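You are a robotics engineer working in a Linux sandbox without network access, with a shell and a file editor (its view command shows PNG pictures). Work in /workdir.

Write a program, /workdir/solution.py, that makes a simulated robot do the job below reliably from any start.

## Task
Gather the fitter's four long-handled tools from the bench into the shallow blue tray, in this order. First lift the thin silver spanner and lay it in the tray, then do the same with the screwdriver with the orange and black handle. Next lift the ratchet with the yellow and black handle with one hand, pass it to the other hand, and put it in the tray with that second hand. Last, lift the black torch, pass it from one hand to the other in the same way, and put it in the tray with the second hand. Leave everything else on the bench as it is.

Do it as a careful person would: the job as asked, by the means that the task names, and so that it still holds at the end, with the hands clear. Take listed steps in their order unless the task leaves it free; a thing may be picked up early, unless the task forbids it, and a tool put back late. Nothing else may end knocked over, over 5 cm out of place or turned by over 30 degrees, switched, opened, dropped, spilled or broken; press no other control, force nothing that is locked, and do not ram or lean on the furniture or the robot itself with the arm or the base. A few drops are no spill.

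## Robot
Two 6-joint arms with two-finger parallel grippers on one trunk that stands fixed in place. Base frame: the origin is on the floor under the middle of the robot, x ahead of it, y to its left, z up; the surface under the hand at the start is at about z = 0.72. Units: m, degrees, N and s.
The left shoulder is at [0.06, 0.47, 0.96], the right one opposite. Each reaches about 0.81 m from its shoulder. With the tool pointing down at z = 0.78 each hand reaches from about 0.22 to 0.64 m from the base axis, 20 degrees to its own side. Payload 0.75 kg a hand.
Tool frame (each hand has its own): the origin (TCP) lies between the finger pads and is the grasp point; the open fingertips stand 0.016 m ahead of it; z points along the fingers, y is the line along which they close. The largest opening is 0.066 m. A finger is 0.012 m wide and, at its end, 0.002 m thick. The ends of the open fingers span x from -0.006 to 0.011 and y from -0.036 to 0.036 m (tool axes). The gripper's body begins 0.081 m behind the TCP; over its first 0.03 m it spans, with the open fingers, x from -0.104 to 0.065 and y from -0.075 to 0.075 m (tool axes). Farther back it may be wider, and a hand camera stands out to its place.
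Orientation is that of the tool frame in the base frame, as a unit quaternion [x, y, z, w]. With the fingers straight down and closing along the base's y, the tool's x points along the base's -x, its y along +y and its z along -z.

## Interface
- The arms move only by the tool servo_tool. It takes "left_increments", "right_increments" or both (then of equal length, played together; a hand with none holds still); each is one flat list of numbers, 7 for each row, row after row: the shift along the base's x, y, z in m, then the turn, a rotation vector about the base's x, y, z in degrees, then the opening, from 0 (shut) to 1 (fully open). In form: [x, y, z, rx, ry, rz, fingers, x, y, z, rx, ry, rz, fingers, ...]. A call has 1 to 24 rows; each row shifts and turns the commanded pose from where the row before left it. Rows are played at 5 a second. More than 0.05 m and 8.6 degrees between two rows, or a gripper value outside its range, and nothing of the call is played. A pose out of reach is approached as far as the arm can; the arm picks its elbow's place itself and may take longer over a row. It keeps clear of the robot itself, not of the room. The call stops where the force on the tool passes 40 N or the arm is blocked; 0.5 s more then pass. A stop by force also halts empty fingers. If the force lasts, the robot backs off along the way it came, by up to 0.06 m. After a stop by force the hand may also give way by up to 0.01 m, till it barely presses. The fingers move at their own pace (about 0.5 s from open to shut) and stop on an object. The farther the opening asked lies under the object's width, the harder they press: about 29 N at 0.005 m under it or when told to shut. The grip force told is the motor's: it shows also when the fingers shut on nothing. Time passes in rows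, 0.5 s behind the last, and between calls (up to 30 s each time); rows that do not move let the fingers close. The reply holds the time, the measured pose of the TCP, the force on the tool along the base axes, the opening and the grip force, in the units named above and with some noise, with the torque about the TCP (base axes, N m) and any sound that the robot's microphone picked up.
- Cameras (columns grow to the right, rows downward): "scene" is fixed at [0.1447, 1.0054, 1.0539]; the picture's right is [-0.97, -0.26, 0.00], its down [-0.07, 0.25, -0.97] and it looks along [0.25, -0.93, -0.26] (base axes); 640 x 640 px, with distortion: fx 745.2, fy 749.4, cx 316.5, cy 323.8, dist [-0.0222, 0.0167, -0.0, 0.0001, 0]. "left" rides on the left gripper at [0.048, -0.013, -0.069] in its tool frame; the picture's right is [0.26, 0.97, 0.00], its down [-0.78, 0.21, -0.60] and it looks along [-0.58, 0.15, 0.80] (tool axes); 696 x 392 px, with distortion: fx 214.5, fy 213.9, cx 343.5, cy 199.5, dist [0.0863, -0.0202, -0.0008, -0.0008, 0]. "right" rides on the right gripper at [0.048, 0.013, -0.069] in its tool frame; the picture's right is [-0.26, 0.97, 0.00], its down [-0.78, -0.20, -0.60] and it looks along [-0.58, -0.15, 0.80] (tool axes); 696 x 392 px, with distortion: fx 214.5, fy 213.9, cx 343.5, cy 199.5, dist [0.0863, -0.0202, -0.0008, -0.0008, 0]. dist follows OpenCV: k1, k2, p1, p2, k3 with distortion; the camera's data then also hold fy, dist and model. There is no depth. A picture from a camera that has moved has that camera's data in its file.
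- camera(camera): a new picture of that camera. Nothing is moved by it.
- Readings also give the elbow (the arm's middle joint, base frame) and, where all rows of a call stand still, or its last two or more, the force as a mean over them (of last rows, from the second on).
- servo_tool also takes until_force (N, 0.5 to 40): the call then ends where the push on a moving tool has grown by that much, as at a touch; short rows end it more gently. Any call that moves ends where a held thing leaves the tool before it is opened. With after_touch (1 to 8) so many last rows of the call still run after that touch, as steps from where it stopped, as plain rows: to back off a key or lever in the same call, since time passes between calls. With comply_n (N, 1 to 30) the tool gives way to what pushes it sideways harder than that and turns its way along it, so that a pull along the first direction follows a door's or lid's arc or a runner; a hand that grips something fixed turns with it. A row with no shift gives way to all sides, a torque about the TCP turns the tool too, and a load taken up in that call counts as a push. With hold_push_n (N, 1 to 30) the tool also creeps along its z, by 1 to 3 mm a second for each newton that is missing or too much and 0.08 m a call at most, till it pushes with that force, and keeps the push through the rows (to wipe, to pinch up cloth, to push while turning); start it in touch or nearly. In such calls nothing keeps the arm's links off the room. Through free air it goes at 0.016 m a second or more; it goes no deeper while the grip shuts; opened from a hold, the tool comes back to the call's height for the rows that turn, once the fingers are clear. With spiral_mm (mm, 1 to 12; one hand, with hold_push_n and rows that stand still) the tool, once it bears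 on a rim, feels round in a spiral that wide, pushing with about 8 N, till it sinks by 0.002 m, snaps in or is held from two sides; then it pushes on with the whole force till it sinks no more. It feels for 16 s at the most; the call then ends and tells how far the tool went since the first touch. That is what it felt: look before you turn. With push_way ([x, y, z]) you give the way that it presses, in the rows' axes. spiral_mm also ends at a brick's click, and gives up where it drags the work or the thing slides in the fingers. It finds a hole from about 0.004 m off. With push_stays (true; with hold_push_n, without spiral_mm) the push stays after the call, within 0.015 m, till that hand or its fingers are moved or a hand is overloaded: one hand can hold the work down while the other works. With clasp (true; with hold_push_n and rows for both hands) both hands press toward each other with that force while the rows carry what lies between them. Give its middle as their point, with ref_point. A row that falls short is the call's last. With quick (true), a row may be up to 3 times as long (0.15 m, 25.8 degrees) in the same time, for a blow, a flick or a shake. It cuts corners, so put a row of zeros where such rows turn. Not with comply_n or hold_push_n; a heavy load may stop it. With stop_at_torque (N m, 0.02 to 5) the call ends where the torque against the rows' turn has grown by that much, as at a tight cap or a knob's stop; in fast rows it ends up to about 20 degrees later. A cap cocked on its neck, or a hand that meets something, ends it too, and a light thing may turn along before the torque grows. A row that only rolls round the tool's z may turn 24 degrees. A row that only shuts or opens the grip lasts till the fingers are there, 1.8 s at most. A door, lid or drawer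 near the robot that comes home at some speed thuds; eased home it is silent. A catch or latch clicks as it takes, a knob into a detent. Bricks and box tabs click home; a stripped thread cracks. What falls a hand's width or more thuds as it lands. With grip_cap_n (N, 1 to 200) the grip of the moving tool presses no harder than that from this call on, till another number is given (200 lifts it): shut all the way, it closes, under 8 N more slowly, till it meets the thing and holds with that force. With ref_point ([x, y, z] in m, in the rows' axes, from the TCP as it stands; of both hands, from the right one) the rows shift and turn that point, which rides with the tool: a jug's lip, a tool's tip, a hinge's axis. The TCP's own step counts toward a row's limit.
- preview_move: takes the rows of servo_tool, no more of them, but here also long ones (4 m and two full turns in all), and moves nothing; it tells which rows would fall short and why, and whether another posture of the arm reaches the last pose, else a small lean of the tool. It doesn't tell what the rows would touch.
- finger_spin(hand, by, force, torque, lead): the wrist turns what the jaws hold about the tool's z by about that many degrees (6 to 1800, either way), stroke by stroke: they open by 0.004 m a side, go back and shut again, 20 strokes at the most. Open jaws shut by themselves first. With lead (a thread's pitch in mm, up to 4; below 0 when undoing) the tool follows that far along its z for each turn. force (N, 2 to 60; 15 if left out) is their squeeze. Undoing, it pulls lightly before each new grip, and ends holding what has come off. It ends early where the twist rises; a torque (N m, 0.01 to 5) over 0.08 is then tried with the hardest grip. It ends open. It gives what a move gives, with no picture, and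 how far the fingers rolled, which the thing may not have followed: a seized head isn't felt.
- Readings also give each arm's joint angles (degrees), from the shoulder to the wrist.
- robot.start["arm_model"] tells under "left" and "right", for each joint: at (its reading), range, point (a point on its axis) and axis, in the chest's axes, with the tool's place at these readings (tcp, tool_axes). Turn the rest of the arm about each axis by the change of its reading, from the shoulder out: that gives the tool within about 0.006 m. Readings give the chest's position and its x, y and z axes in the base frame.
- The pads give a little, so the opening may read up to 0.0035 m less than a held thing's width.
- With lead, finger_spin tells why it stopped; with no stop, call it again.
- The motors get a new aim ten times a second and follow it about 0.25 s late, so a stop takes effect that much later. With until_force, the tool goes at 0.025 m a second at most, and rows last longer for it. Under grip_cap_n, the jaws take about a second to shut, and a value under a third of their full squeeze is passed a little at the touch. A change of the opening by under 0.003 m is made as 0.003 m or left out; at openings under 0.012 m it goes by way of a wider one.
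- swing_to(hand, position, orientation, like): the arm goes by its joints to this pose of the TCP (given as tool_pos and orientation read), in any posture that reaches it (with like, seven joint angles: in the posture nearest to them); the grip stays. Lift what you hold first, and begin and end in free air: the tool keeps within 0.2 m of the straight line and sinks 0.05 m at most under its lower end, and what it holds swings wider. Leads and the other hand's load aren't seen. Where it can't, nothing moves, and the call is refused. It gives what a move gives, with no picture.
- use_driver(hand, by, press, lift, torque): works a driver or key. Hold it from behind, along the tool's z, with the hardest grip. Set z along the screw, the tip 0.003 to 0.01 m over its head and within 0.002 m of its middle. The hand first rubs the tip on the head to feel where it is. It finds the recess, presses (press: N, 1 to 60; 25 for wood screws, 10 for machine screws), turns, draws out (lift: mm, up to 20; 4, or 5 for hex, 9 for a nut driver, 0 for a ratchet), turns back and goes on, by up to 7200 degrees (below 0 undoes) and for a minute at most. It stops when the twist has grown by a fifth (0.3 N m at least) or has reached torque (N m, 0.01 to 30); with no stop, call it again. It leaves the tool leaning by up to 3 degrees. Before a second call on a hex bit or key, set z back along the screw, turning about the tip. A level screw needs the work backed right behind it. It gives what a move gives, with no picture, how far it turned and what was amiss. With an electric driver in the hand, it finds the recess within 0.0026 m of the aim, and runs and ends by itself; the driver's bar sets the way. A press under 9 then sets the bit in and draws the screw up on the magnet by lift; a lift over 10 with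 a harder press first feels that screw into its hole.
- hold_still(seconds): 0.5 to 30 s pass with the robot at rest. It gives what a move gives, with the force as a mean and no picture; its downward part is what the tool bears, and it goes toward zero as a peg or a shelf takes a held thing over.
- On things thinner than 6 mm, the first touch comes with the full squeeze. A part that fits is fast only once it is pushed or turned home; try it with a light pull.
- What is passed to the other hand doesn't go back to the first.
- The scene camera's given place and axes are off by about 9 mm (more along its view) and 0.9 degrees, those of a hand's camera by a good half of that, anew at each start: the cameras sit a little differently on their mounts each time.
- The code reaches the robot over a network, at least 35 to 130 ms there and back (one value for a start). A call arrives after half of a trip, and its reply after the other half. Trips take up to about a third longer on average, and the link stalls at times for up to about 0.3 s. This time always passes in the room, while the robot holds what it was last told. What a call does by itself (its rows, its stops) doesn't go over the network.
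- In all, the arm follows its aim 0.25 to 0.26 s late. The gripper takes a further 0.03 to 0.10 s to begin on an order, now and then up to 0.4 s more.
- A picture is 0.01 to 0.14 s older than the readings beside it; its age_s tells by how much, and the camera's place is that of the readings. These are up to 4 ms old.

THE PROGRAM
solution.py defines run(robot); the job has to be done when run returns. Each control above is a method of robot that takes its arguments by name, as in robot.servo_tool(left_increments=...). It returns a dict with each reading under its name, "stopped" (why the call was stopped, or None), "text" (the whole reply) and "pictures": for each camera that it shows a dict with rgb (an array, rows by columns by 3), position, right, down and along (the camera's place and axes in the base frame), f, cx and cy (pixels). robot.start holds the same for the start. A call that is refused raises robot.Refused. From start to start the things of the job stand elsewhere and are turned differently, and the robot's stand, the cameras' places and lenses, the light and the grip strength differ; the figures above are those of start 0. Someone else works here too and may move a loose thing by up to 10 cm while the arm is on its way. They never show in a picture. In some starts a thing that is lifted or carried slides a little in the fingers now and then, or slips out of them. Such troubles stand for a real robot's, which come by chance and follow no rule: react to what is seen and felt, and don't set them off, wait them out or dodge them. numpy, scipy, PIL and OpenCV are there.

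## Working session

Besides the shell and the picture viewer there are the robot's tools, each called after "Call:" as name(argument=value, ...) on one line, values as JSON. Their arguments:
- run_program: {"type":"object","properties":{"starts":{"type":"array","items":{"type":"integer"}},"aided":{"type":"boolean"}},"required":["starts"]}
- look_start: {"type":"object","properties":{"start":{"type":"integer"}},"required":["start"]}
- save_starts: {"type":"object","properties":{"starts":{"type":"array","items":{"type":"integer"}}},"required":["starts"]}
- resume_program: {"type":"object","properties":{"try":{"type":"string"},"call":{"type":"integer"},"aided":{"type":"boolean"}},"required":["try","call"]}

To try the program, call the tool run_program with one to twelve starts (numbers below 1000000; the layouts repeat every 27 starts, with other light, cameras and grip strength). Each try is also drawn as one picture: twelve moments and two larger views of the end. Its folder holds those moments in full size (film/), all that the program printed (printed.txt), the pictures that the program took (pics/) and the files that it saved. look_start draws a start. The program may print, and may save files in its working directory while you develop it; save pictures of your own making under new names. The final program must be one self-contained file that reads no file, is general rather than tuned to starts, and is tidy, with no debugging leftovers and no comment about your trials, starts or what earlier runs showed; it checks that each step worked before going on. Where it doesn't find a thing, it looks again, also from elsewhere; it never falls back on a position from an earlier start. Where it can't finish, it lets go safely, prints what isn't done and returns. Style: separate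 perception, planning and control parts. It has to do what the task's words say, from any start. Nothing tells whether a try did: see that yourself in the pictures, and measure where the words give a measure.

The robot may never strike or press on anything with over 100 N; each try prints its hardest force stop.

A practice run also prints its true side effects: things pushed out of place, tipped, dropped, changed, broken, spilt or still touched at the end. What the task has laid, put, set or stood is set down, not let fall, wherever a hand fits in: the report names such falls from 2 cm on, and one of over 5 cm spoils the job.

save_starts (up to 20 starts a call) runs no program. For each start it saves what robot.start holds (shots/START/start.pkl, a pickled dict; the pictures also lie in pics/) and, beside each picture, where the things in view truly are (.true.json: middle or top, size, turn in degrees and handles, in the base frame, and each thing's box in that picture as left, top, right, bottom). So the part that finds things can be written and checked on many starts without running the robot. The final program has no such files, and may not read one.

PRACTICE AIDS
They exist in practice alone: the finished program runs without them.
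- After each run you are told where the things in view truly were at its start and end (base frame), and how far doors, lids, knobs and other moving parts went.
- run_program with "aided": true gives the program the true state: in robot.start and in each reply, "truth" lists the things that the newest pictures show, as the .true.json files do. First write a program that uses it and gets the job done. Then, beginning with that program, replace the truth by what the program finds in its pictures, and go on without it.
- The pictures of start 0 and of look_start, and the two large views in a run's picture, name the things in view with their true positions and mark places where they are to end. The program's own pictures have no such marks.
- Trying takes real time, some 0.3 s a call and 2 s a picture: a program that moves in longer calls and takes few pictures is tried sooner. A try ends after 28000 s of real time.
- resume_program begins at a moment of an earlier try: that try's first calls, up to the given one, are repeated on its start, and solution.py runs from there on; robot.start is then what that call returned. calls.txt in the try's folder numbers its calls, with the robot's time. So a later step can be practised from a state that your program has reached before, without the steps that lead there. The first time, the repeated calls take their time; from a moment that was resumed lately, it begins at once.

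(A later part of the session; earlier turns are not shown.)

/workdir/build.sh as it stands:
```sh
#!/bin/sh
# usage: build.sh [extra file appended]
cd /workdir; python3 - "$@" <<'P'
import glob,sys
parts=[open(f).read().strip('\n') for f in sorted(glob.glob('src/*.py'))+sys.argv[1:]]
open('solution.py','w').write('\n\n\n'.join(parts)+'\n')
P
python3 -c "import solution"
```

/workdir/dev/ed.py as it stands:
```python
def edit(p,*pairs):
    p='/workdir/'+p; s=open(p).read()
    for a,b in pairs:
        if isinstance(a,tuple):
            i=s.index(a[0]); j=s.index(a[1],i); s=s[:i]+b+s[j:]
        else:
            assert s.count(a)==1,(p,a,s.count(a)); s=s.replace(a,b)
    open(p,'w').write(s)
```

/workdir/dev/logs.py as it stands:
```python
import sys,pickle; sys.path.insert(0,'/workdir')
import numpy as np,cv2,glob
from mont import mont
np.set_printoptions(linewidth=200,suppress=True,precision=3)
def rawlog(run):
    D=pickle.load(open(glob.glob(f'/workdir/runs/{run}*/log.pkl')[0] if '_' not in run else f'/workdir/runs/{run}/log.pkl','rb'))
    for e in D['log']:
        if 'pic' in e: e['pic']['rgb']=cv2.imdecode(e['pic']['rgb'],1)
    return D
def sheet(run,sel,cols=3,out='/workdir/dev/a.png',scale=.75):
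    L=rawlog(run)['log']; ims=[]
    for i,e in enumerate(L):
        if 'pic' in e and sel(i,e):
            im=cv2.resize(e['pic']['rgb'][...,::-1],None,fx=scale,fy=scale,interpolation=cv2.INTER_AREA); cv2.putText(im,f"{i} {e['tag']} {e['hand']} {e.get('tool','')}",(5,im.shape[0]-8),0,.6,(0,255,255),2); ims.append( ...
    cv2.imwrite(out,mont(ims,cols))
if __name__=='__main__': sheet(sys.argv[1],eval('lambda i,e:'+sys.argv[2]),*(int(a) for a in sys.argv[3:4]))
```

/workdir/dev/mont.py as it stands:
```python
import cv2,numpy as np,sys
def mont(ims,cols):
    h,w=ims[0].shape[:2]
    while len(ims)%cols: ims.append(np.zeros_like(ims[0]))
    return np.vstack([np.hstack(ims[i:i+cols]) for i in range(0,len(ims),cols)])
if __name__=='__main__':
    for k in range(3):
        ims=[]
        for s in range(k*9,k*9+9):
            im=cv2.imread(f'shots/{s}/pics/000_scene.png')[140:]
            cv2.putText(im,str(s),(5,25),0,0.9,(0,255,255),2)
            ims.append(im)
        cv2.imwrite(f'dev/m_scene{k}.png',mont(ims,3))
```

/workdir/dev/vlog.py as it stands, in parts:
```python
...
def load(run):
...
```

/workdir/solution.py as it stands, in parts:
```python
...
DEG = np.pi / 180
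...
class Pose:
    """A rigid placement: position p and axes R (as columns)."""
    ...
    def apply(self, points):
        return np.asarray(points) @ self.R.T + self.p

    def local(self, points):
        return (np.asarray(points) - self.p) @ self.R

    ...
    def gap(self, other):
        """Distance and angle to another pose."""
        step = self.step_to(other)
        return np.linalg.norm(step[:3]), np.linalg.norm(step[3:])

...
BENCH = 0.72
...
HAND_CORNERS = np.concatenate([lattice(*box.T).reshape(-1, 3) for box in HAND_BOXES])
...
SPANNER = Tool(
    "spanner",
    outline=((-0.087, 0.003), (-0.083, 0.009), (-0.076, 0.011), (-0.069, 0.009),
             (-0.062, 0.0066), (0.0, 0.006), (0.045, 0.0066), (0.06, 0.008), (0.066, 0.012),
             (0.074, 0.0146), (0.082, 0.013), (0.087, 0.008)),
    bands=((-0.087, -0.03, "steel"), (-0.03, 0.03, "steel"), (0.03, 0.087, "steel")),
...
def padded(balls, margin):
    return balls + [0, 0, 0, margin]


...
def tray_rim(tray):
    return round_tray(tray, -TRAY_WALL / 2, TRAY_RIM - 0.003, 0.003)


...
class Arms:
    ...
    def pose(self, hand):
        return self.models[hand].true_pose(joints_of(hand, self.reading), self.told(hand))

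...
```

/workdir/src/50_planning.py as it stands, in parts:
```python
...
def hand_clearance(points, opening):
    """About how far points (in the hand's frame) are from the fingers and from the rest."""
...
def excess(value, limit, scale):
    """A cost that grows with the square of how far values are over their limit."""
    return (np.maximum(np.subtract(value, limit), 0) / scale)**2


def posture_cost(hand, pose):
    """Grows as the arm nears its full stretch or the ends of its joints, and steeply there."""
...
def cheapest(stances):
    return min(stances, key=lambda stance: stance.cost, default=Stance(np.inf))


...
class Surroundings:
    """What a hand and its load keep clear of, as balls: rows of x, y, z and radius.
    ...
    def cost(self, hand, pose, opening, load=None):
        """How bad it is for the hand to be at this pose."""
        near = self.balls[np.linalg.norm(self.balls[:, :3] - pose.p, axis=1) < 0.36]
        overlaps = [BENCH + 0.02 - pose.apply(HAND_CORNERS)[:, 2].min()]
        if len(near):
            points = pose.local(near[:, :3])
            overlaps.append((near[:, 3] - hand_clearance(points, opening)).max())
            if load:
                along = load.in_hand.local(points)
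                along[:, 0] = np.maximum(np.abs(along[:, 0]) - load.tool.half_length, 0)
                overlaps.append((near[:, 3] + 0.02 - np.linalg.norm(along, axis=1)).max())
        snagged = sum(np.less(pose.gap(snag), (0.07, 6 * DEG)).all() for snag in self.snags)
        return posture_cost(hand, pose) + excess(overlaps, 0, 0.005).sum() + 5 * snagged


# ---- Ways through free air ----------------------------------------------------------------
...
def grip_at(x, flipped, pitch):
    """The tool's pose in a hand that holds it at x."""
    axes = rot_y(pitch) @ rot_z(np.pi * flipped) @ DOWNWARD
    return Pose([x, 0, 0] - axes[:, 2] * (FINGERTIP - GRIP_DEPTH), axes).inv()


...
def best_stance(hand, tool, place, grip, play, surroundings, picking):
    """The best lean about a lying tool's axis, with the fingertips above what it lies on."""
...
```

```bash
cd /workdir && ./build.sh && cd dev && python3 - <<'E'
from logs import *
from solution import *
D=rawlog('../runs/038_start14'); posts=D['posts']; e=D['log'][57]
pl=Pose(*e['places']['spanner']); tray=Pose(*e['tray'])
n=posts[np.linalg.norm(posts[:,:2]-pl.p[:2],axis=1)<.2]; print(np.unique(n[:,[0,1,3]].round(3),axis=0), n[:,2].max())
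S=Surroundings(posts,padded(tray_rim(tray),.002)); print(pl.p,pl.yaw/DEG)
for x in(-.03,0.003,.03):
  for fl in(0,1):
    print(x,fl,[round(min(best_stance('right',SPANNER,pl,grip_at(x,fl,p*DEG),play,S,True).cost for play in(.026,.011)),1) for p in(-44,-36,-24,-12,0,12,24,36,44)])
E
sed -n '/^def plan_laying/,/^def plan_rest/p' ../src/50_planning.py | head -5; grep -n "def plan_laying" -B45 -A50 ../src/50_planning.py | sed -n 1,120p
```

```text
[[ 0.5   -0.5    0.018]
 [ 0.5   -0.48   0.018]
 [ 0.5   -0.46   0.018]
 [ 0.5   -0.32   0.018]
 [ 0.5   -0.3    0.018]
 [ 0.5   -0.28   0.018]
 [ 0.52  -0.52   0.018]
 [ 0.52  -0.5    0.018]
 [ 0.52  -0.48   0.018]
 [ 0.52  -0.46   0.018]
 [ 0.52  -0.44   0.018]
 [ 0.52  -0.34   0.018]
 [ 0.52  -0.32   0.018]
 [ 0.52  -0.3    0.018]
 [ 0.52  -0.28   0.018]
 [ 0.52  -0.26   0.018]
 [ 0.54  -0.52   0.018]
 [ 0.54  -0.5    0.018]
 [ 0.54  -0.48   0.018]
 [ 0.54  -0.46   0.018]
 [ 0.54  -0.44   0.018]
 [ 0.54  -0.36   0.018]
 [ 0.54  -0.34   0.018]
 [ 0.54  -0.32   0.018]
 [ 0.54  -0.3    0.018]
 [ 0.54  -0.28   0.018]
 [ 0.54  -0.26   0.018]
 [ 0.56  -0.52   0.018]
 [ 0.56  -0.5    0.018]
 [ 0.56  -0.48   0.018]
 [ 0.56  -0.46   0.018]
 [ 0.56  -0.44   0.018]
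 [ 0.56  -0.32   0.018]
 [ 0.56  -0.3    0.018]
 [ 0.56  -0.28   0.018]
 [ 0.58  -0.52   0.018]
 [ 0.58  -0.5    0.018]
 [ 0.58  -0.48   0.018]
 [ 0.58  -0.46   0.018]
 [ 0.58  -0.44   0.018]
 [ 0.6   -0.5    0.018]
 [ 0.6   -0.48   0.018]
 [ 0.6   -0.46   0.018]
 [ 0.6   -0.44   0.018]
 [ 0.62  -0.5    0.018]
 [ 0.62  -0.48   0.018]
 [ 0.62  -0.46   0.018]
 [ 0.62  -0.44   0.018]
 [ 0.64  -0.5    0.018]
 [ 0.64  -0.48   0.018]
 [ 0.64  -0.46   0.018]
 [ 0.64  -0.44   0.018]] 0.9279999999999999
[ 0.485 -0.446  0.724] -91.23139934749565
-0.03 0 [np.float64(108.8), np.float64(108.3), np.float64(104.7), np.float64(44.0), np.float64(44.0), np.float64(92.7), np.float64(91.1), np.float64(89.5), np.float64(76.1)]
-0.03 1 [np.float64(124.9), np.float64(108.3), np.float64(104.7), np.float64(52.3), np.float64(44.0), np.float64(92.7), np.float64(91.1), np.float64(79.7), np.float64(46.0)]
0.003 0 [np.float64(107.0), np.float64(104.7), np.float64(44.0), np.float64(44.0), np.float64(92.7), np.float64(91.1), np.float64(86.8), np.float64(42.9), np.float64(59.5)]
0.003 1 [np.float64(123.1), np.float64(104.7), np.float64(51.7), np.float64(44.0), np.float64(92.7), np.float64(91.1), np.float64(86.8), np.float64(48.3), np.float64(43.3)]
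0.03 0 [np.float64(105.2), np.float64(69.6), np.float64(44.0), np.float64(88.4), np.float64(91.1), np.float64(89.5), np.float64(53.6), np.float64(41.8), np.float64(47.4)]
0.03 1 [np.float64(121.3), np.float64(69.6), np.float64(46.8), np.float64(88.4), np.float64(91.1), np.float64(89.5), np.float64(47.3), np.float64(42.9), np.float64(41.5)]
def plan_laying(hand, tool, grips, later, tray, laid, surroundings):
    """The best stance to lay a tool in the tray with one of these (grip, cost) pairs.

    later holds (tool, hand, grip place) for the tools that have to fit in afterwards.
    """
446-                      for u in (-play, 0.01 - play, 0, play - 0.01, play)
447-                      for v in np.arange(-0.051, 0.052, 0.003) for yaw in (0, np.pi)]
448-        self.body = footprint(tool, self.poses)
449-        grips = np.array([pose.apply([x, 0, 0]) for pose in self.poses])
450-        to_shoulder = tray.local(SHOULDER[hand])[:2] - grips[:, :2]
451-        distance = np.linalg.norm(to_shoulder, axis=1)
452-        too_far = np.maximum(distance - EASY_STRETCH, 0)
453-        lean = too_far * unit(to_shoulder)[:, 1]
454-        wedge = (tool.half_width(x) + 0.009
455-                 + 0.15 * np.maximum(np.stack([-lean, lean], 1), 0)) * [-1, 1]
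456-        at_grip = np.abs(grips[:, :1] - STATIONS) < 0.016
457-        fingers = np.where(at_grip[:, None], (grips[:, 1:2] + wedge)[..., None],
458-                           np.array([[np.inf], [-np.inf]]))
459-        self.reach = np.stack([np.minimum(self.body[:, 0], fingers[:, 0]),
460-                               np.maximum(self.body[:, 1], fingers[:, 1])], 1).astype(np.float32)
461-        inner = TRAY_HALF[1] - TRAY_WALL
462-        walls = np.array([[-1, -inner], [inner, 1]])[..., None]
463-        near_end = ramp(np.abs([pose.p[0] for pose in self.poses]), play - 0.01, play)
464-        self.cost = (crowding(self.reach, walls).sum(1) + 1.5 * near_end + (too_far / 0.07)**4
465-                     + excess(distance, LONGEST_REACH, 0.004))
466-        for other, pose in laid.items():
467-            self.cost += self.beside(other, footprint(other, [tray.inv() @ pose]))[:, 0]
468-
469-    def beside(self, other, bodies):
470-        """The cost of each place against each of these footprints of a tool laid earlier."""
471-        return crowding(self.body if other.flat else self.reach, bodies)
472-
473-
474-def plan_places(berths, tray, count=8):
475-    """The best places for the first of these tools that leave room for the later ones."""
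476-    chosen = np.arange(len(berths[0].poses))[:, None]
477-    totals = berths[0].cost
478-    for later in berths[1:]:
479-        table = totals[:, None] + later.cost
480-        for column, earlier in zip(chosen.T, berths):
481-            table = table + later.beside(earlier.tool, earlier.body).T[column]
482-        kept = np.argsort(table, axis=None)[:6000]
483-        rows, columns = np.unravel_index(kept, table.shape)
484-        chosen, totals = np.c_[chosen[rows], columns], table[rows, columns]
485-    best = np.full(len(berths[0].poses), np.inf)
486-    np.minimum.at(best, chosen[:, 0], totals)
487-    return [(best[i], tray @ berths[0].poses[i]) for i in np.argsort(best)[:count]
488-            if np.isfinite(best[i])]
489-
490-
491:def plan_laying(hand, tool, grips, later, tray, laid, surroundings):
492-    """The best stance to lay a tool in the tray with one of these (grip, cost) pairs.
493-
494-    later holds (tool, hand, grip place) for the tools that have to fit in afterwards.
495-    """
496-    queue = [(tool, hand, grip_place(grips[0][0])), *later]
497-    berths = [Berths(*entry, tray, laid) for entry in queue]
498-    return cheapest(
499-        charged(best_stance(hand, tool, place, grip, RELEASE_PLAY, surroundings, False),
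500-                place_cost + grip_cost)
501-        for place_cost, place in plan_places(berths, tray) for grip, grip_cost in grips)
```

```bash
cd /workdir/dev && python3 - <<'E'
from ed import edit
edit('src/50_planning.py',
('''        overlaps = [BENCH + 0.02 - pose.apply(HAND_CORNERS)[:, 2].min()]
        if len(near):
            points = pose.local(near[:, :3])
            overlaps.append((near[:, 3] - hand_clearance(points, opening)).max())
            if load:
                along = load.in_hand.local(points)
                along[:, 0] = np.maximum(np.abs(along[:, 0]) - load.tool.half_length, 0)
                overlaps.append((near[:, 3] + 0.02 - np.linalg.norm(along, axis=1)).max())
        snagged = sum(np.less(pose.gap(snag), (0.07, 6 * DEG)).all() for snag in self.snags)
        return posture_cost(hand, pose) + excess(overlaps, 0, 0.005).sum() + 5 * snagged
''','''        overlaps = [BENCH + 0.02 - pose.apply(HAND_CORNERS)[:, 2].min()]
        if len(near):
            points = pose.local(near[:, :3])
            depths = (near[:, 3] - hand_clearance(points, opening)).clip(0)
            overlaps += [depths.max(), 0.25 * np.linalg.norm(depths)]
            if load:
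                along = load.in_hand.local(points)
                along[:, 0] = np.maximum(np.abs(along[:, 0]) - load.tool.half_length, 0)
                overlaps.append((near[:, 3] + 0.02 - np.linalg.norm(along, axis=1)).max())
        snagged = sum(np.less(pose.gap(snag), (0.07, 6 * DEG)).all() for snag in self.snags)
        return posture_cost(hand, pose) + excess(overlaps, 0, 0.005).sum() + 5 * snagged
'''))
E
cd .. && ./build.sh && cd dev && python3 - <<'E'
from logs import *
from solution import *
D=rawlog('../runs/038_start14'); posts=D['posts']; e=D['log'][57]
pl=Pose(*e['places']['spanner']); tray=Pose(*e['tray'])
print([t for t in D['log'][55]['truth'] if 'oil' in t['name']])
S=Surroundings(posts,padded(tray_rim(tray),.002))
a=np.arange(0,6.28,.2); B=np.array([[.546+.028*np.cos(t),-.48+.028*np.sin(t),z] for t in a for z in np.arange(.72,.87,.01)])
for x in(-.03,0.003,.03):
  for fl in(0,1):
    o=[]
    for p in(-44,-36,-24,-12,0,12,24,36,44):
        s=cheapest(best_stance('right',SPANNER,pl,grip_at(x,fl,p*DEG),play,S,True) for play in(.026,.011))
        o.append('%4.0f/%3.0f'%(s.cost+(p/18)**2,1000*hand_clearance(s.pose.local(B),s.opening).min()))
    print('%6.3f'%x,fl,' '.join(o))
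E
```

```text
[{'name': 'way oil bottle', 'centre': [0.546, -0.48, 0.811], 'size': [0.076, 0.074, 0.182], 'yaw': -90.0, 'tilt': 0, 'foot_top_z': [0.72, 0.902]}, {'name': 'oil bottle cap', 'centre': [0.546, -0.48, 0.897], 'size': [0.039, 0.039, 0.016], 'yaw': -90.0, 'tilt': 0, 'foot_top_z': [0.889, 0.905]}]
-0.030 0  253/ 37  259/ 20  183/  5   72/  3   88/ -1  193/-17  227/-21  188/-22  157/-21
-0.030 1  283/ 38  271/ 35  194/ 18   84/  7   86/ -1  194/-17  228/-21  182/-21  134/-21
 0.003 0  244/ 12  206/  5   85/  3   94/ -5  192/-21  226/-20  186/-22  107/-17  109/ -8
 0.003 1  273/ 17  216/ 11   96/  3   94/ -5  195/-21  227/-21  188/-21  119/-14   98/ -7
 0.030 0  213/  3  143/ -1  103/ -8  183/-21  228/-21  193/-20  113/-13   74/ -5   71/ -2
 0.030 1  231/  1  140/ -3  103/ -8  183/-20  228/-21  192/-21  111/-13   81/ -3   68/  2
```

```bash
cd /workdir && ./build.sh && awk 'length>100' solution.py | head; python3 -m pyflakes solution.py 2>/dev/null; tail -5 solution.py; cp solution.py dev/solution_v2.py
```

```text
        print(f"Not seen in the tray: {missing}." if missing else "All four lie in the tray.")


def run(robot):
    Job(robot).run()
```

Call:
run_program(starts=[206,207,208,209,210,211])

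```text
start 206: the program ran to its end; ended at 391 s after 187 calls; force stops 0; side effects: none; picture: runs/039_start206/film.png
truly, at the start (base frame, m): spanner middle [0.464, -0.32, 0.724], turned 102.0 degrees; work tray top [0.37, -0.028, 0.722], turned 114.0 degrees; cross screwdriver middle [0.48, 0.356, 0.735], turned 0.0 degrees; ratchet middle [0.471, 0.195, 0.736], turned 9.0 degrees; work tray middle [0.37, -0.028, 0.731], turned 114.0 degrees; torch middle [0.518, 0.545, 0.742], turned -4.0 degrees; cleaner spray bottle trigger middle [0.604, -0.177, 0.9], turned to -0.0 degrees (shut 0.0, open 20.0); rubber stamp middle [0.63, 0.446, 0.759], turned -80.0 degrees; metal sleeve middle [0.66, 0.326, 0.755], turned -90.0 degrees; cleaner spray bottle middle [0.62, -0.204, 0.832], turned -60.0 degrees; red-taped reject bush middle [0.68, -0.01, 0.756], turned -90.0 degrees
truly, at the end (base frame, m): spanner middle [0.351, -0.019, 0.728], turned -66.0 degrees; work tray top [0.368, -0.029, 0.722], turned 115.0 degrees; cross screwdriver middle [0.324, -0.045, 0.739], turned -65.0 degrees; ratchet middle [0.413, 0.004, 0.737], turned -64.0 degrees; work tray middle [0.368, -0.029, 0.731], turned 115.0 degrees; torch middle [0.395, -0.052, 0.74], turned -73.0 degrees; oil bottle cap middle [0.63, -0.374, 0.897], turned -90.0 degrees; cleaner spray bottle trigger middle [0.604, -0.177, 0.9], turned to -0.0 degrees (shut 0.0, open 20.0); way oil bottle middle [0.63, -0.374, 0.811], turned -90.0 degrees; rubber stamp middle [0.63, 0.446, 0.759], turned -80.0 degrees; cleaner spray bottle middle [0.62, -0.204, 0.832], turned -60.0 degrees
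truly, parts that move: cleaner spray bottle trigger turns from 0 (shut) to 20 (open) degrees: -0 at the start, -0 to -0 on the way, -0 at the end; press lever turns from 0 (shut) to 58 (open) degrees: -0 at the start, -0 to -0 on the way, -0 at the end; left bench drawer slides from 0 (shut) to 340 (open) mm: 0 at the start, 0 to 0 on the way, 0 at the end; right bench drawer slides from 0 (shut) to 340 (open) mm: 0 at the start, 0 to 0 on the way, 0 at the end; parts scale tare button slides from 0 (shut) to 2 (open) mm: -0 at the start, -0 to -0 on the way, -0 at the end
All four lie in the tray.

start 207: the program ran to its end; ended at 600 s after 355 calls; force stops 0; side effects: none; picture: runs/039_start207/film.png
truly, at the start (base frame, m): spanner middle [0.341, -0.318, 0.724], turned 132.0 degrees; work tray top [0.325, -0.089, 0.722], turned 180.0 degrees; cross screwdriver middle [0.279, 0.477, 0.735], turned -88.0 degrees; ratchet middle [0.33, 0.157, 0.736], turned -96.0 degrees; work tray middle [0.325, -0.089, 0.731], turned 180.0 degrees; torch middle [0.454, 0.599, 0.742], turned -131.0 degrees; cleaner spray bottle trigger middle [0.504, -0.163, 0.9], turned to -0.0 degrees (shut 0.0, open 20.0); cleaner spray bottle middle [0.52, -0.19, 0.832], turned -60.0 degrees; metal sleeve middle [0.56, 0.341, 0.755], turned -90.0 degrees; rubber stamp middle [0.53, 0.461, 0.759], turned -80.0 degrees; red-taped reject bush middle [0.58, -0.01, 0.756], turned -90.0 degrees; oil bottle cap middle [0.53, -0.359, 0.897], turned -90.0 degrees; grooved bush middle [0.6, 0.11, 0.756], turned -90.0 degrees; way oil bottle middle [0.53, -0.359, 0.811], turned -90.0 degrees; marker pen middle [0.655, 0.55, 0.729], turned -96.0 degrees; parts scale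 tare button middle [0.704, -0.065, 0.739], slid to -0.0 (shut 0.0, open 0.002)
truly, at the end (base frame, m): spanner middle [0.313, -0.101, 0.728], turned 1.0 degrees; work tray top [0.325, -0.085, 0.722], turned 180.0 degrees; cross screwdriver middle [0.309, -0.075, 0.739], turned -1.0 degrees; ratchet middle [0.346, -0.129, 0.736], turned -1.0 degrees; work tray middle [0.325, -0.085, 0.731], turned 180.0 degrees; torch middle [0.356, -0.037, 0.743], turned -3.0 degrees; oil bottle cap middle [0.53, -0.359, 0.897], turned -90.0 degrees; way oil bottle middle [0.53, -0.359, 0.811], turned -90.0 degrees; cleaner spray bottle trigger middle [0.504, -0.163, 0.9], turned to -0.0 degrees (shut 0.0, open 20.0); rubber stamp middle [0.536, 0.457, 0.759], turned -85.0 degrees; metal sleeve middle [0.56, 0.341, 0.755], turned -90.0 degrees; cleaner spray bottle middle [0.52, -0.19, 0.832], turned -60.0 degrees
truly, parts that move: cleaner spray bottle trigger turns from 0 (shut) to 20 (open) degrees: -0 at the start, -0 to -0 on the way, -0 at the end; parts scale tare button slides from 0 (shut) to 2 (open) mm: -0 at the start, -0 to -0 on the way, -0 at the end; gauge plunger slides from 0 (shut) to 14 (open) mm: -0 at the start, -0 to -0 on the way, -0 at the end; press ram slides from 0 (shut) to 19 (open) mm: 0 at the start, 0 to 0 on the way, 0 at the end; press lever turns from 0 (shut) to 58 (open) degrees: -0 at the start, -0 to -0 on the way, -0 at the end
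The torch: stopped in row 7 (left hand): the held thing left the tool.
The torch: it has swung in the fingers.
The torch: it has been moved.
The torch: it has been moved.
The torch: it has been moved.
The torch: it has been moved.
The torch: it has been moved.
All four lie in the tray.

start 208: the program ran to its end; ended at 392 s after 197 calls; force stops 0; side effects: none; picture: runs/039_start208/film.png
truly, at the start (base frame, m): spanner middle [0.43, -0.332, 0.724], turned -179.0 degrees; work tray top [0.411, -0.144, 0.722], turned -107.0 degrees; cross screwdriver middle [0.47, 0.233, 0.735], turned 21.0 degrees; ratchet middle [0.489, 0.108, 0.736], turned -161.0 degrees; work tray middle [0.411, -0.144, 0.731], turned -107.0 degrees; torch middle [0.373, 0.354, 0.742], turned 161.0 degrees; cleaner spray bottle trigger middle [0.641, -0.333, 0.9], turned to -0.0 degrees (shut 0.0, open 20.0); cleaner spray bottle middle [0.657, -0.36, 0.832], turned -60.0 degrees; red-taped reject bush middle [0.68, -0.06, 0.756], turned -90.0 degrees; grooved bush middle [0.7, 0.06, 0.756], turned -90.0 degrees; oil bottle cap middle [0.667, -0.53, 0.897], turned -90.0 degrees
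truly, at the end (base frame, m): spanner middle [0.405, -0.118, 0.728], turned -110.0 degrees; work tray top [0.414, -0.142, 0.722], turned -107.0 degrees; cross screwdriver middle [0.365, -0.14, 0.732], turned -108.0 degrees; ratchet middle [0.47, -0.148, 0.736], turned -106.0 degrees; work tray middle [0.414, -0.142, 0.731], turned -107.0 degrees; torch middle [0.42, -0.167, 0.739], turned 75.0 degrees; cleaner spray bottle trigger middle [0.641, -0.333, 0.9], turned to -0.0 degrees (shut 0.0, open 20.0); oil bottle cap middle [0.667, -0.53, 0.897], turned -90.0 degrees; cleaner spray bottle middle [0.657, -0.36, 0.832], turned -60.0 degrees
truly, parts that move: cleaner spray bottle trigger turns from 0 (shut) to 20 (open) degrees: -0 at the start, -0 to -0 on the way, -0 at the end; left bench drawer slides from 0 (shut) to 340 (open) mm: 0 at the start, 0 to 0 on the way, 0 at the end; right bench drawer slides from 0 (shut) to 340 (open) mm: 0 at the start, 0 to 0 on the way, 0 at the end; gauge plunger slides from 0 (shut) to 14 (open) mm: -0 at the start, -0 to -0 on the way, -0 at the end; parts scale tare button slides from 0 (shut) to 2 (open) mm: -0 at the start, -0 to -0 on the way, -0 at the end
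All four lie in the tray.

start 209: the program ran to its end; ended at 377 s after 196 calls; force stops 0; side effects: none; picture: runs/039_start209/film.png
truly, at the start (base frame, m): spanner middle [0.492, -0.35, 0.724], turned 121.0 degrees; work tray top [0.444, 0.014, 0.722], turned -179.0 degrees; cross screwdriver middle [0.413, 0.329, 0.735], turned 122.0 degrees; ratchet middle [0.41, 0.135, 0.736], turned 1.0 degrees; work tray middle [0.444, 0.014, 0.731], turned -179.0 degrees; torch middle [0.55, 0.416, 0.742], turned -102.0 degrees; cleaner spray bottle trigger middle [0.604, -0.272, 0.9], turned to -0.0 degrees (shut 0.0, open 20.0); cleaner spray bottle middle [0.62, -0.299, 0.832], turned -60.0 degrees; red-taped reject bush middle [0.68, 0.04, 0.756], turned -90.0 degrees; rubber stamp middle [0.63, 0.351, 0.759], turned -80.0 degrees; metal sleeve middle [0.66, 0.231, 0.755], turned -90.0 degrees
truly, at the end (base frame, m): spanner middle [0.425, 0.01, 0.728], turned -179.0 degrees; work tray top [0.445, 0.018, 0.722], turned 180.0 degrees; cross screwdriver middle [0.444, 0.049, 0.739], turned -16.0 degrees; ratchet middle [0.452, 0.031, 0.74], turned -179.0 degrees; work tray middle [0.445, 0.018, 0.731], turned 180.0 degrees; torch middle [0.42, -0.022, 0.739], turned -3.0 degrees; cleaner spray bottle trigger middle [0.604, -0.272, 0.9], turned to -0.0 degrees (shut 0.0, open 20.0); oil bottle cap middle [0.63, -0.469, 0.897], turned -90.0 degrees; cleaner spray bottle middle [0.62, -0.299, 0.832], turned -60.0 degrees; way oil bottle middle [0.63, -0.469, 0.811], turned -90.0 degrees; rubber stamp middle [0.63, 0.351, 0.759], turned -80.0 degrees
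truly, parts that move: cleaner spray bottle trigger turns from 0 (shut) to 20 (open) degrees: -0 at the start, -0 to -0 on the way, -0 at the end; press lever turns from 0 (shut) to 58 (open) degrees: -0 at the start, -0 to -0 on the way, -0 at the end; right bench drawer slides from 0 (shut) to 340 (open) mm: 0 at the start, 0 to 0 on the way, 0 at the end; left bench drawer slides from 0 (shut) to 340 (open) mm: 0 at the start, 0 to 0 on the way, 0 at the end; gauge plunger slides from 0 (shut) to 14 (open) mm: -0 at the start, -0 to -0 on the way, -0 at the end; parts scale tare button slides from 0 (shut) to 2 (open) mm: -0 at the start, -0 to -0 on the way, -0 at the end
The torch: it has been moved.
All four lie in the tray.

start 210: the program ran to its end; ended at 392 s after 193 calls; force stops 0; side effects: none; picture: runs/039_start210/film.png
truly, at the start (base frame, m): spanner middle [0.452, -0.457, 0.724], turned 111.0 degrees; work tray top [0.356, -0.125, 0.722], turned -161.0 degrees; cross screwdriver middle [0.346, 0.296, 0.735], turned -1.0 degrees; ratchet middle [0.325, 0.089, 0.736], turned -6.0 degrees; work tray middle [0.356, -0.125, 0.731], turned -161.0 degrees; torch middle [0.348, 0.415, 0.742], turned -18.0 degrees; cleaner spray bottle trigger middle [0.582, -0.283, 0.9], turned to -0.0 degrees (shut 0.0, open 20.0); cleaner spray bottle middle [0.598, -0.31, 0.832], turned -60.0 degrees; red-taped reject bush middle [0.63, -0.01, 0.756], turned -90.0 degrees; grooved bush middle [0.65, 0.11, 0.756], turned -90.0 degrees; metal sleeve middle [0.638, 0.22, 0.755], turned -90.0 degrees; rubber stamp middle [0.608, 0.34, 0.759], turned -80.0 degrees
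truly, at the end (base frame, m): spanner middle [0.365, -0.092, 0.728], turned -159.0 degrees; work tray top [0.355, -0.125, 0.722], turned -161.0 degrees; cross screwdriver middle [0.349, -0.129, 0.732], turned -162.0 degrees; ratchet middle [0.329, -0.076, 0.736], turned -161.0 degrees; work tray middle [0.355, -0.125, 0.731], turned -161.0 degrees; torch middle [0.348, -0.175, 0.739], turned -160.0 degrees; cleaner spray bottle trigger middle [0.582, -0.283, 0.9], turned to -0.0 degrees (shut 0.0, open 20.0); oil bottle cap middle [0.608, -0.48, 0.897], turned -90.0 degrees; cleaner spray bottle middle [0.598, -0.31, 0.832], turned -60.0 degrees; way oil bottle middle [0.608, -0.48, 0.811], turned -90.0 degrees; rubber stamp middle [0.608, 0.34, 0.759], turned -80.0 degrees
truly, parts that move: cleaner spray bottle trigger turns from 0 (shut) to 20 (open) degrees: -0 at the start, -0 to -0 on the way, -0 at the end; gauge plunger slides from 0 (shut) to 14 (open) mm: -0 at the start, -0 to -0 on the way, -0 at the end; press ram slides from 0 (shut) to 19 (open) mm: 0 at the start, 0 to 0 on the way, 0 at the end; press lever turns from 0 (shut) to 58 (open) degrees: -0 at the start, -0 to -0 on the way, -0 at the end; left bench drawer slides from 0 (shut) to 340 (open) mm: 0 at the start, 0 to 0 on the way, 0 at the end; parts scale tare button slides from 0 (shut) to 2 (open) mm: -0 at the start, -0 to -0 on the way, -0 at the end; right bench drawer slides from 0 (shut) to 340 (open) mm: 0 at the start, 0 to 0 on the way, 0 at the end
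All four lie in the tray.

start 211: the program ran to its end; ended at 362 s after 195 calls; force stops 0; side effects: none; picture: runs/039_start211/film.png
truly, at the start (base frame, m): spanner middle [0.306, -0.404, 0.724], turned -28.0 degrees; work tray top [0.295, -0.057, 0.722], turned 175.0 degrees; cross screwdriver middle [0.246, 0.242, 0.735], turned 78.0 degrees; ratchet middle [0.425, 0.156, 0.736], turned 90.0 degrees; work tray middle [0.295, -0.057, 0.731], turned 175.0 degrees; torch middle [0.286, 0.462, 0.742], turned 128.0 degrees; cleaner spray bottle trigger middle [0.504, -0.333, 0.9], turned to -0.0 degrees (shut 0.0, open 20.0); red-taped reject bush middle [0.58, -0.01, 0.756], turned -90.0 degrees; metal sleeve middle [0.56, 0.17, 0.755], turned -90.0 degrees; rubber stamp middle [0.53, 0.29, 0.759], turned -80.0 degrees; cleaner spray bottle middle [0.52, -0.36, 0.832], turned -60.0 degrees; grooved bush middle [0.6, 0.11, 0.756], turned -90.0 degrees
truly, at the end (base frame, m): spanner middle [0.277, -0.071, 0.728], turned -4.0 degrees; work tray top [0.297, -0.061, 0.722], turned 175.0 degrees; cross screwdriver middle [0.302, -0.052, 0.74], turned -11.0 degrees; ratchet middle [0.309, -0.007, 0.736], turned -5.0 degrees; work tray middle [0.297, -0.061, 0.731], turned 175.0 degrees; torch middle [0.317, -0.105, 0.739], turned 173.0 degrees; cleaner spray bottle trigger middle [0.504, -0.333, 0.9], turned to -0.0 degrees (shut 0.0, open 20.0); oil bottle cap middle [0.53, -0.53, 0.897], turned -90.0 degrees; cleaner spray bottle middle [0.52, -0.36, 0.832], turned -60.0 degrees; way oil bottle middle [0.53, -0.53, 0.811], turned -90.0 degrees; rubber stamp middle [0.53, 0.29, 0.759], turned -80.0 degrees; metal sleeve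 middle [0.56, 0.17, 0.755], turned -90.0 degrees
truly, parts that move: cleaner spray bottle trigger turns from 0 (shut) to 20 (open) degrees: -0 at the start, -0 to -0 on the way, -0 at the end; gauge plunger slides from 0 (shut) to 14 (open) mm: -0 at the start, -0 to -0 on the way, -0 at the end; parts scale tare button slides from 0 (shut) to 2 (open) mm: -0 at the start, -0 to -0 on the way, -0 at the end; press ram slides from 0 (shut) to 19 (open) mm: 0 at the start, 0 to 0 on the way, 0 at the end; press lever turns from 0 (shut) to 58 (open) degrees: -0 at the start, -0 to -0 on the way, -0 at the end
The spanner: it has been moved.
All four lie in the tray.
```

```bash
cd /workdir && ls && cat build.sh && wc -l src/*.py && cmp solution.py dev/solution_v2.py && echo same && ls runs | tail -10
```

```text
build.sh
dev
pics
runs
shots
solution.py
src
src_bak5
start0
#!/bin/sh
# usage: build.sh [extra file appended]
cd /workdir; python3 - "$@" <<'P'
import glob,sys
parts=[open(f).read().strip('\n') for f in sorted(glob.glob('src/*.py'))+sys.argv[1:]]
open('solution.py','w').write('\n\n\n'.join(parts)+'\n')
P
python3 -c "import solution"
   161 src/10_base.py
   175 src/20_shapes.py
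   475 src/30_perception.py
   256 src/40_tools.py
   502 src/50_planning.py
   176 src/60_control.py
   508 src/70_job.py
  2253 total
same
038_start3
038_start4
038_start7
038_start8
039_start206
039_start207
039_start208
039_start209
039_start210
039_start211
```

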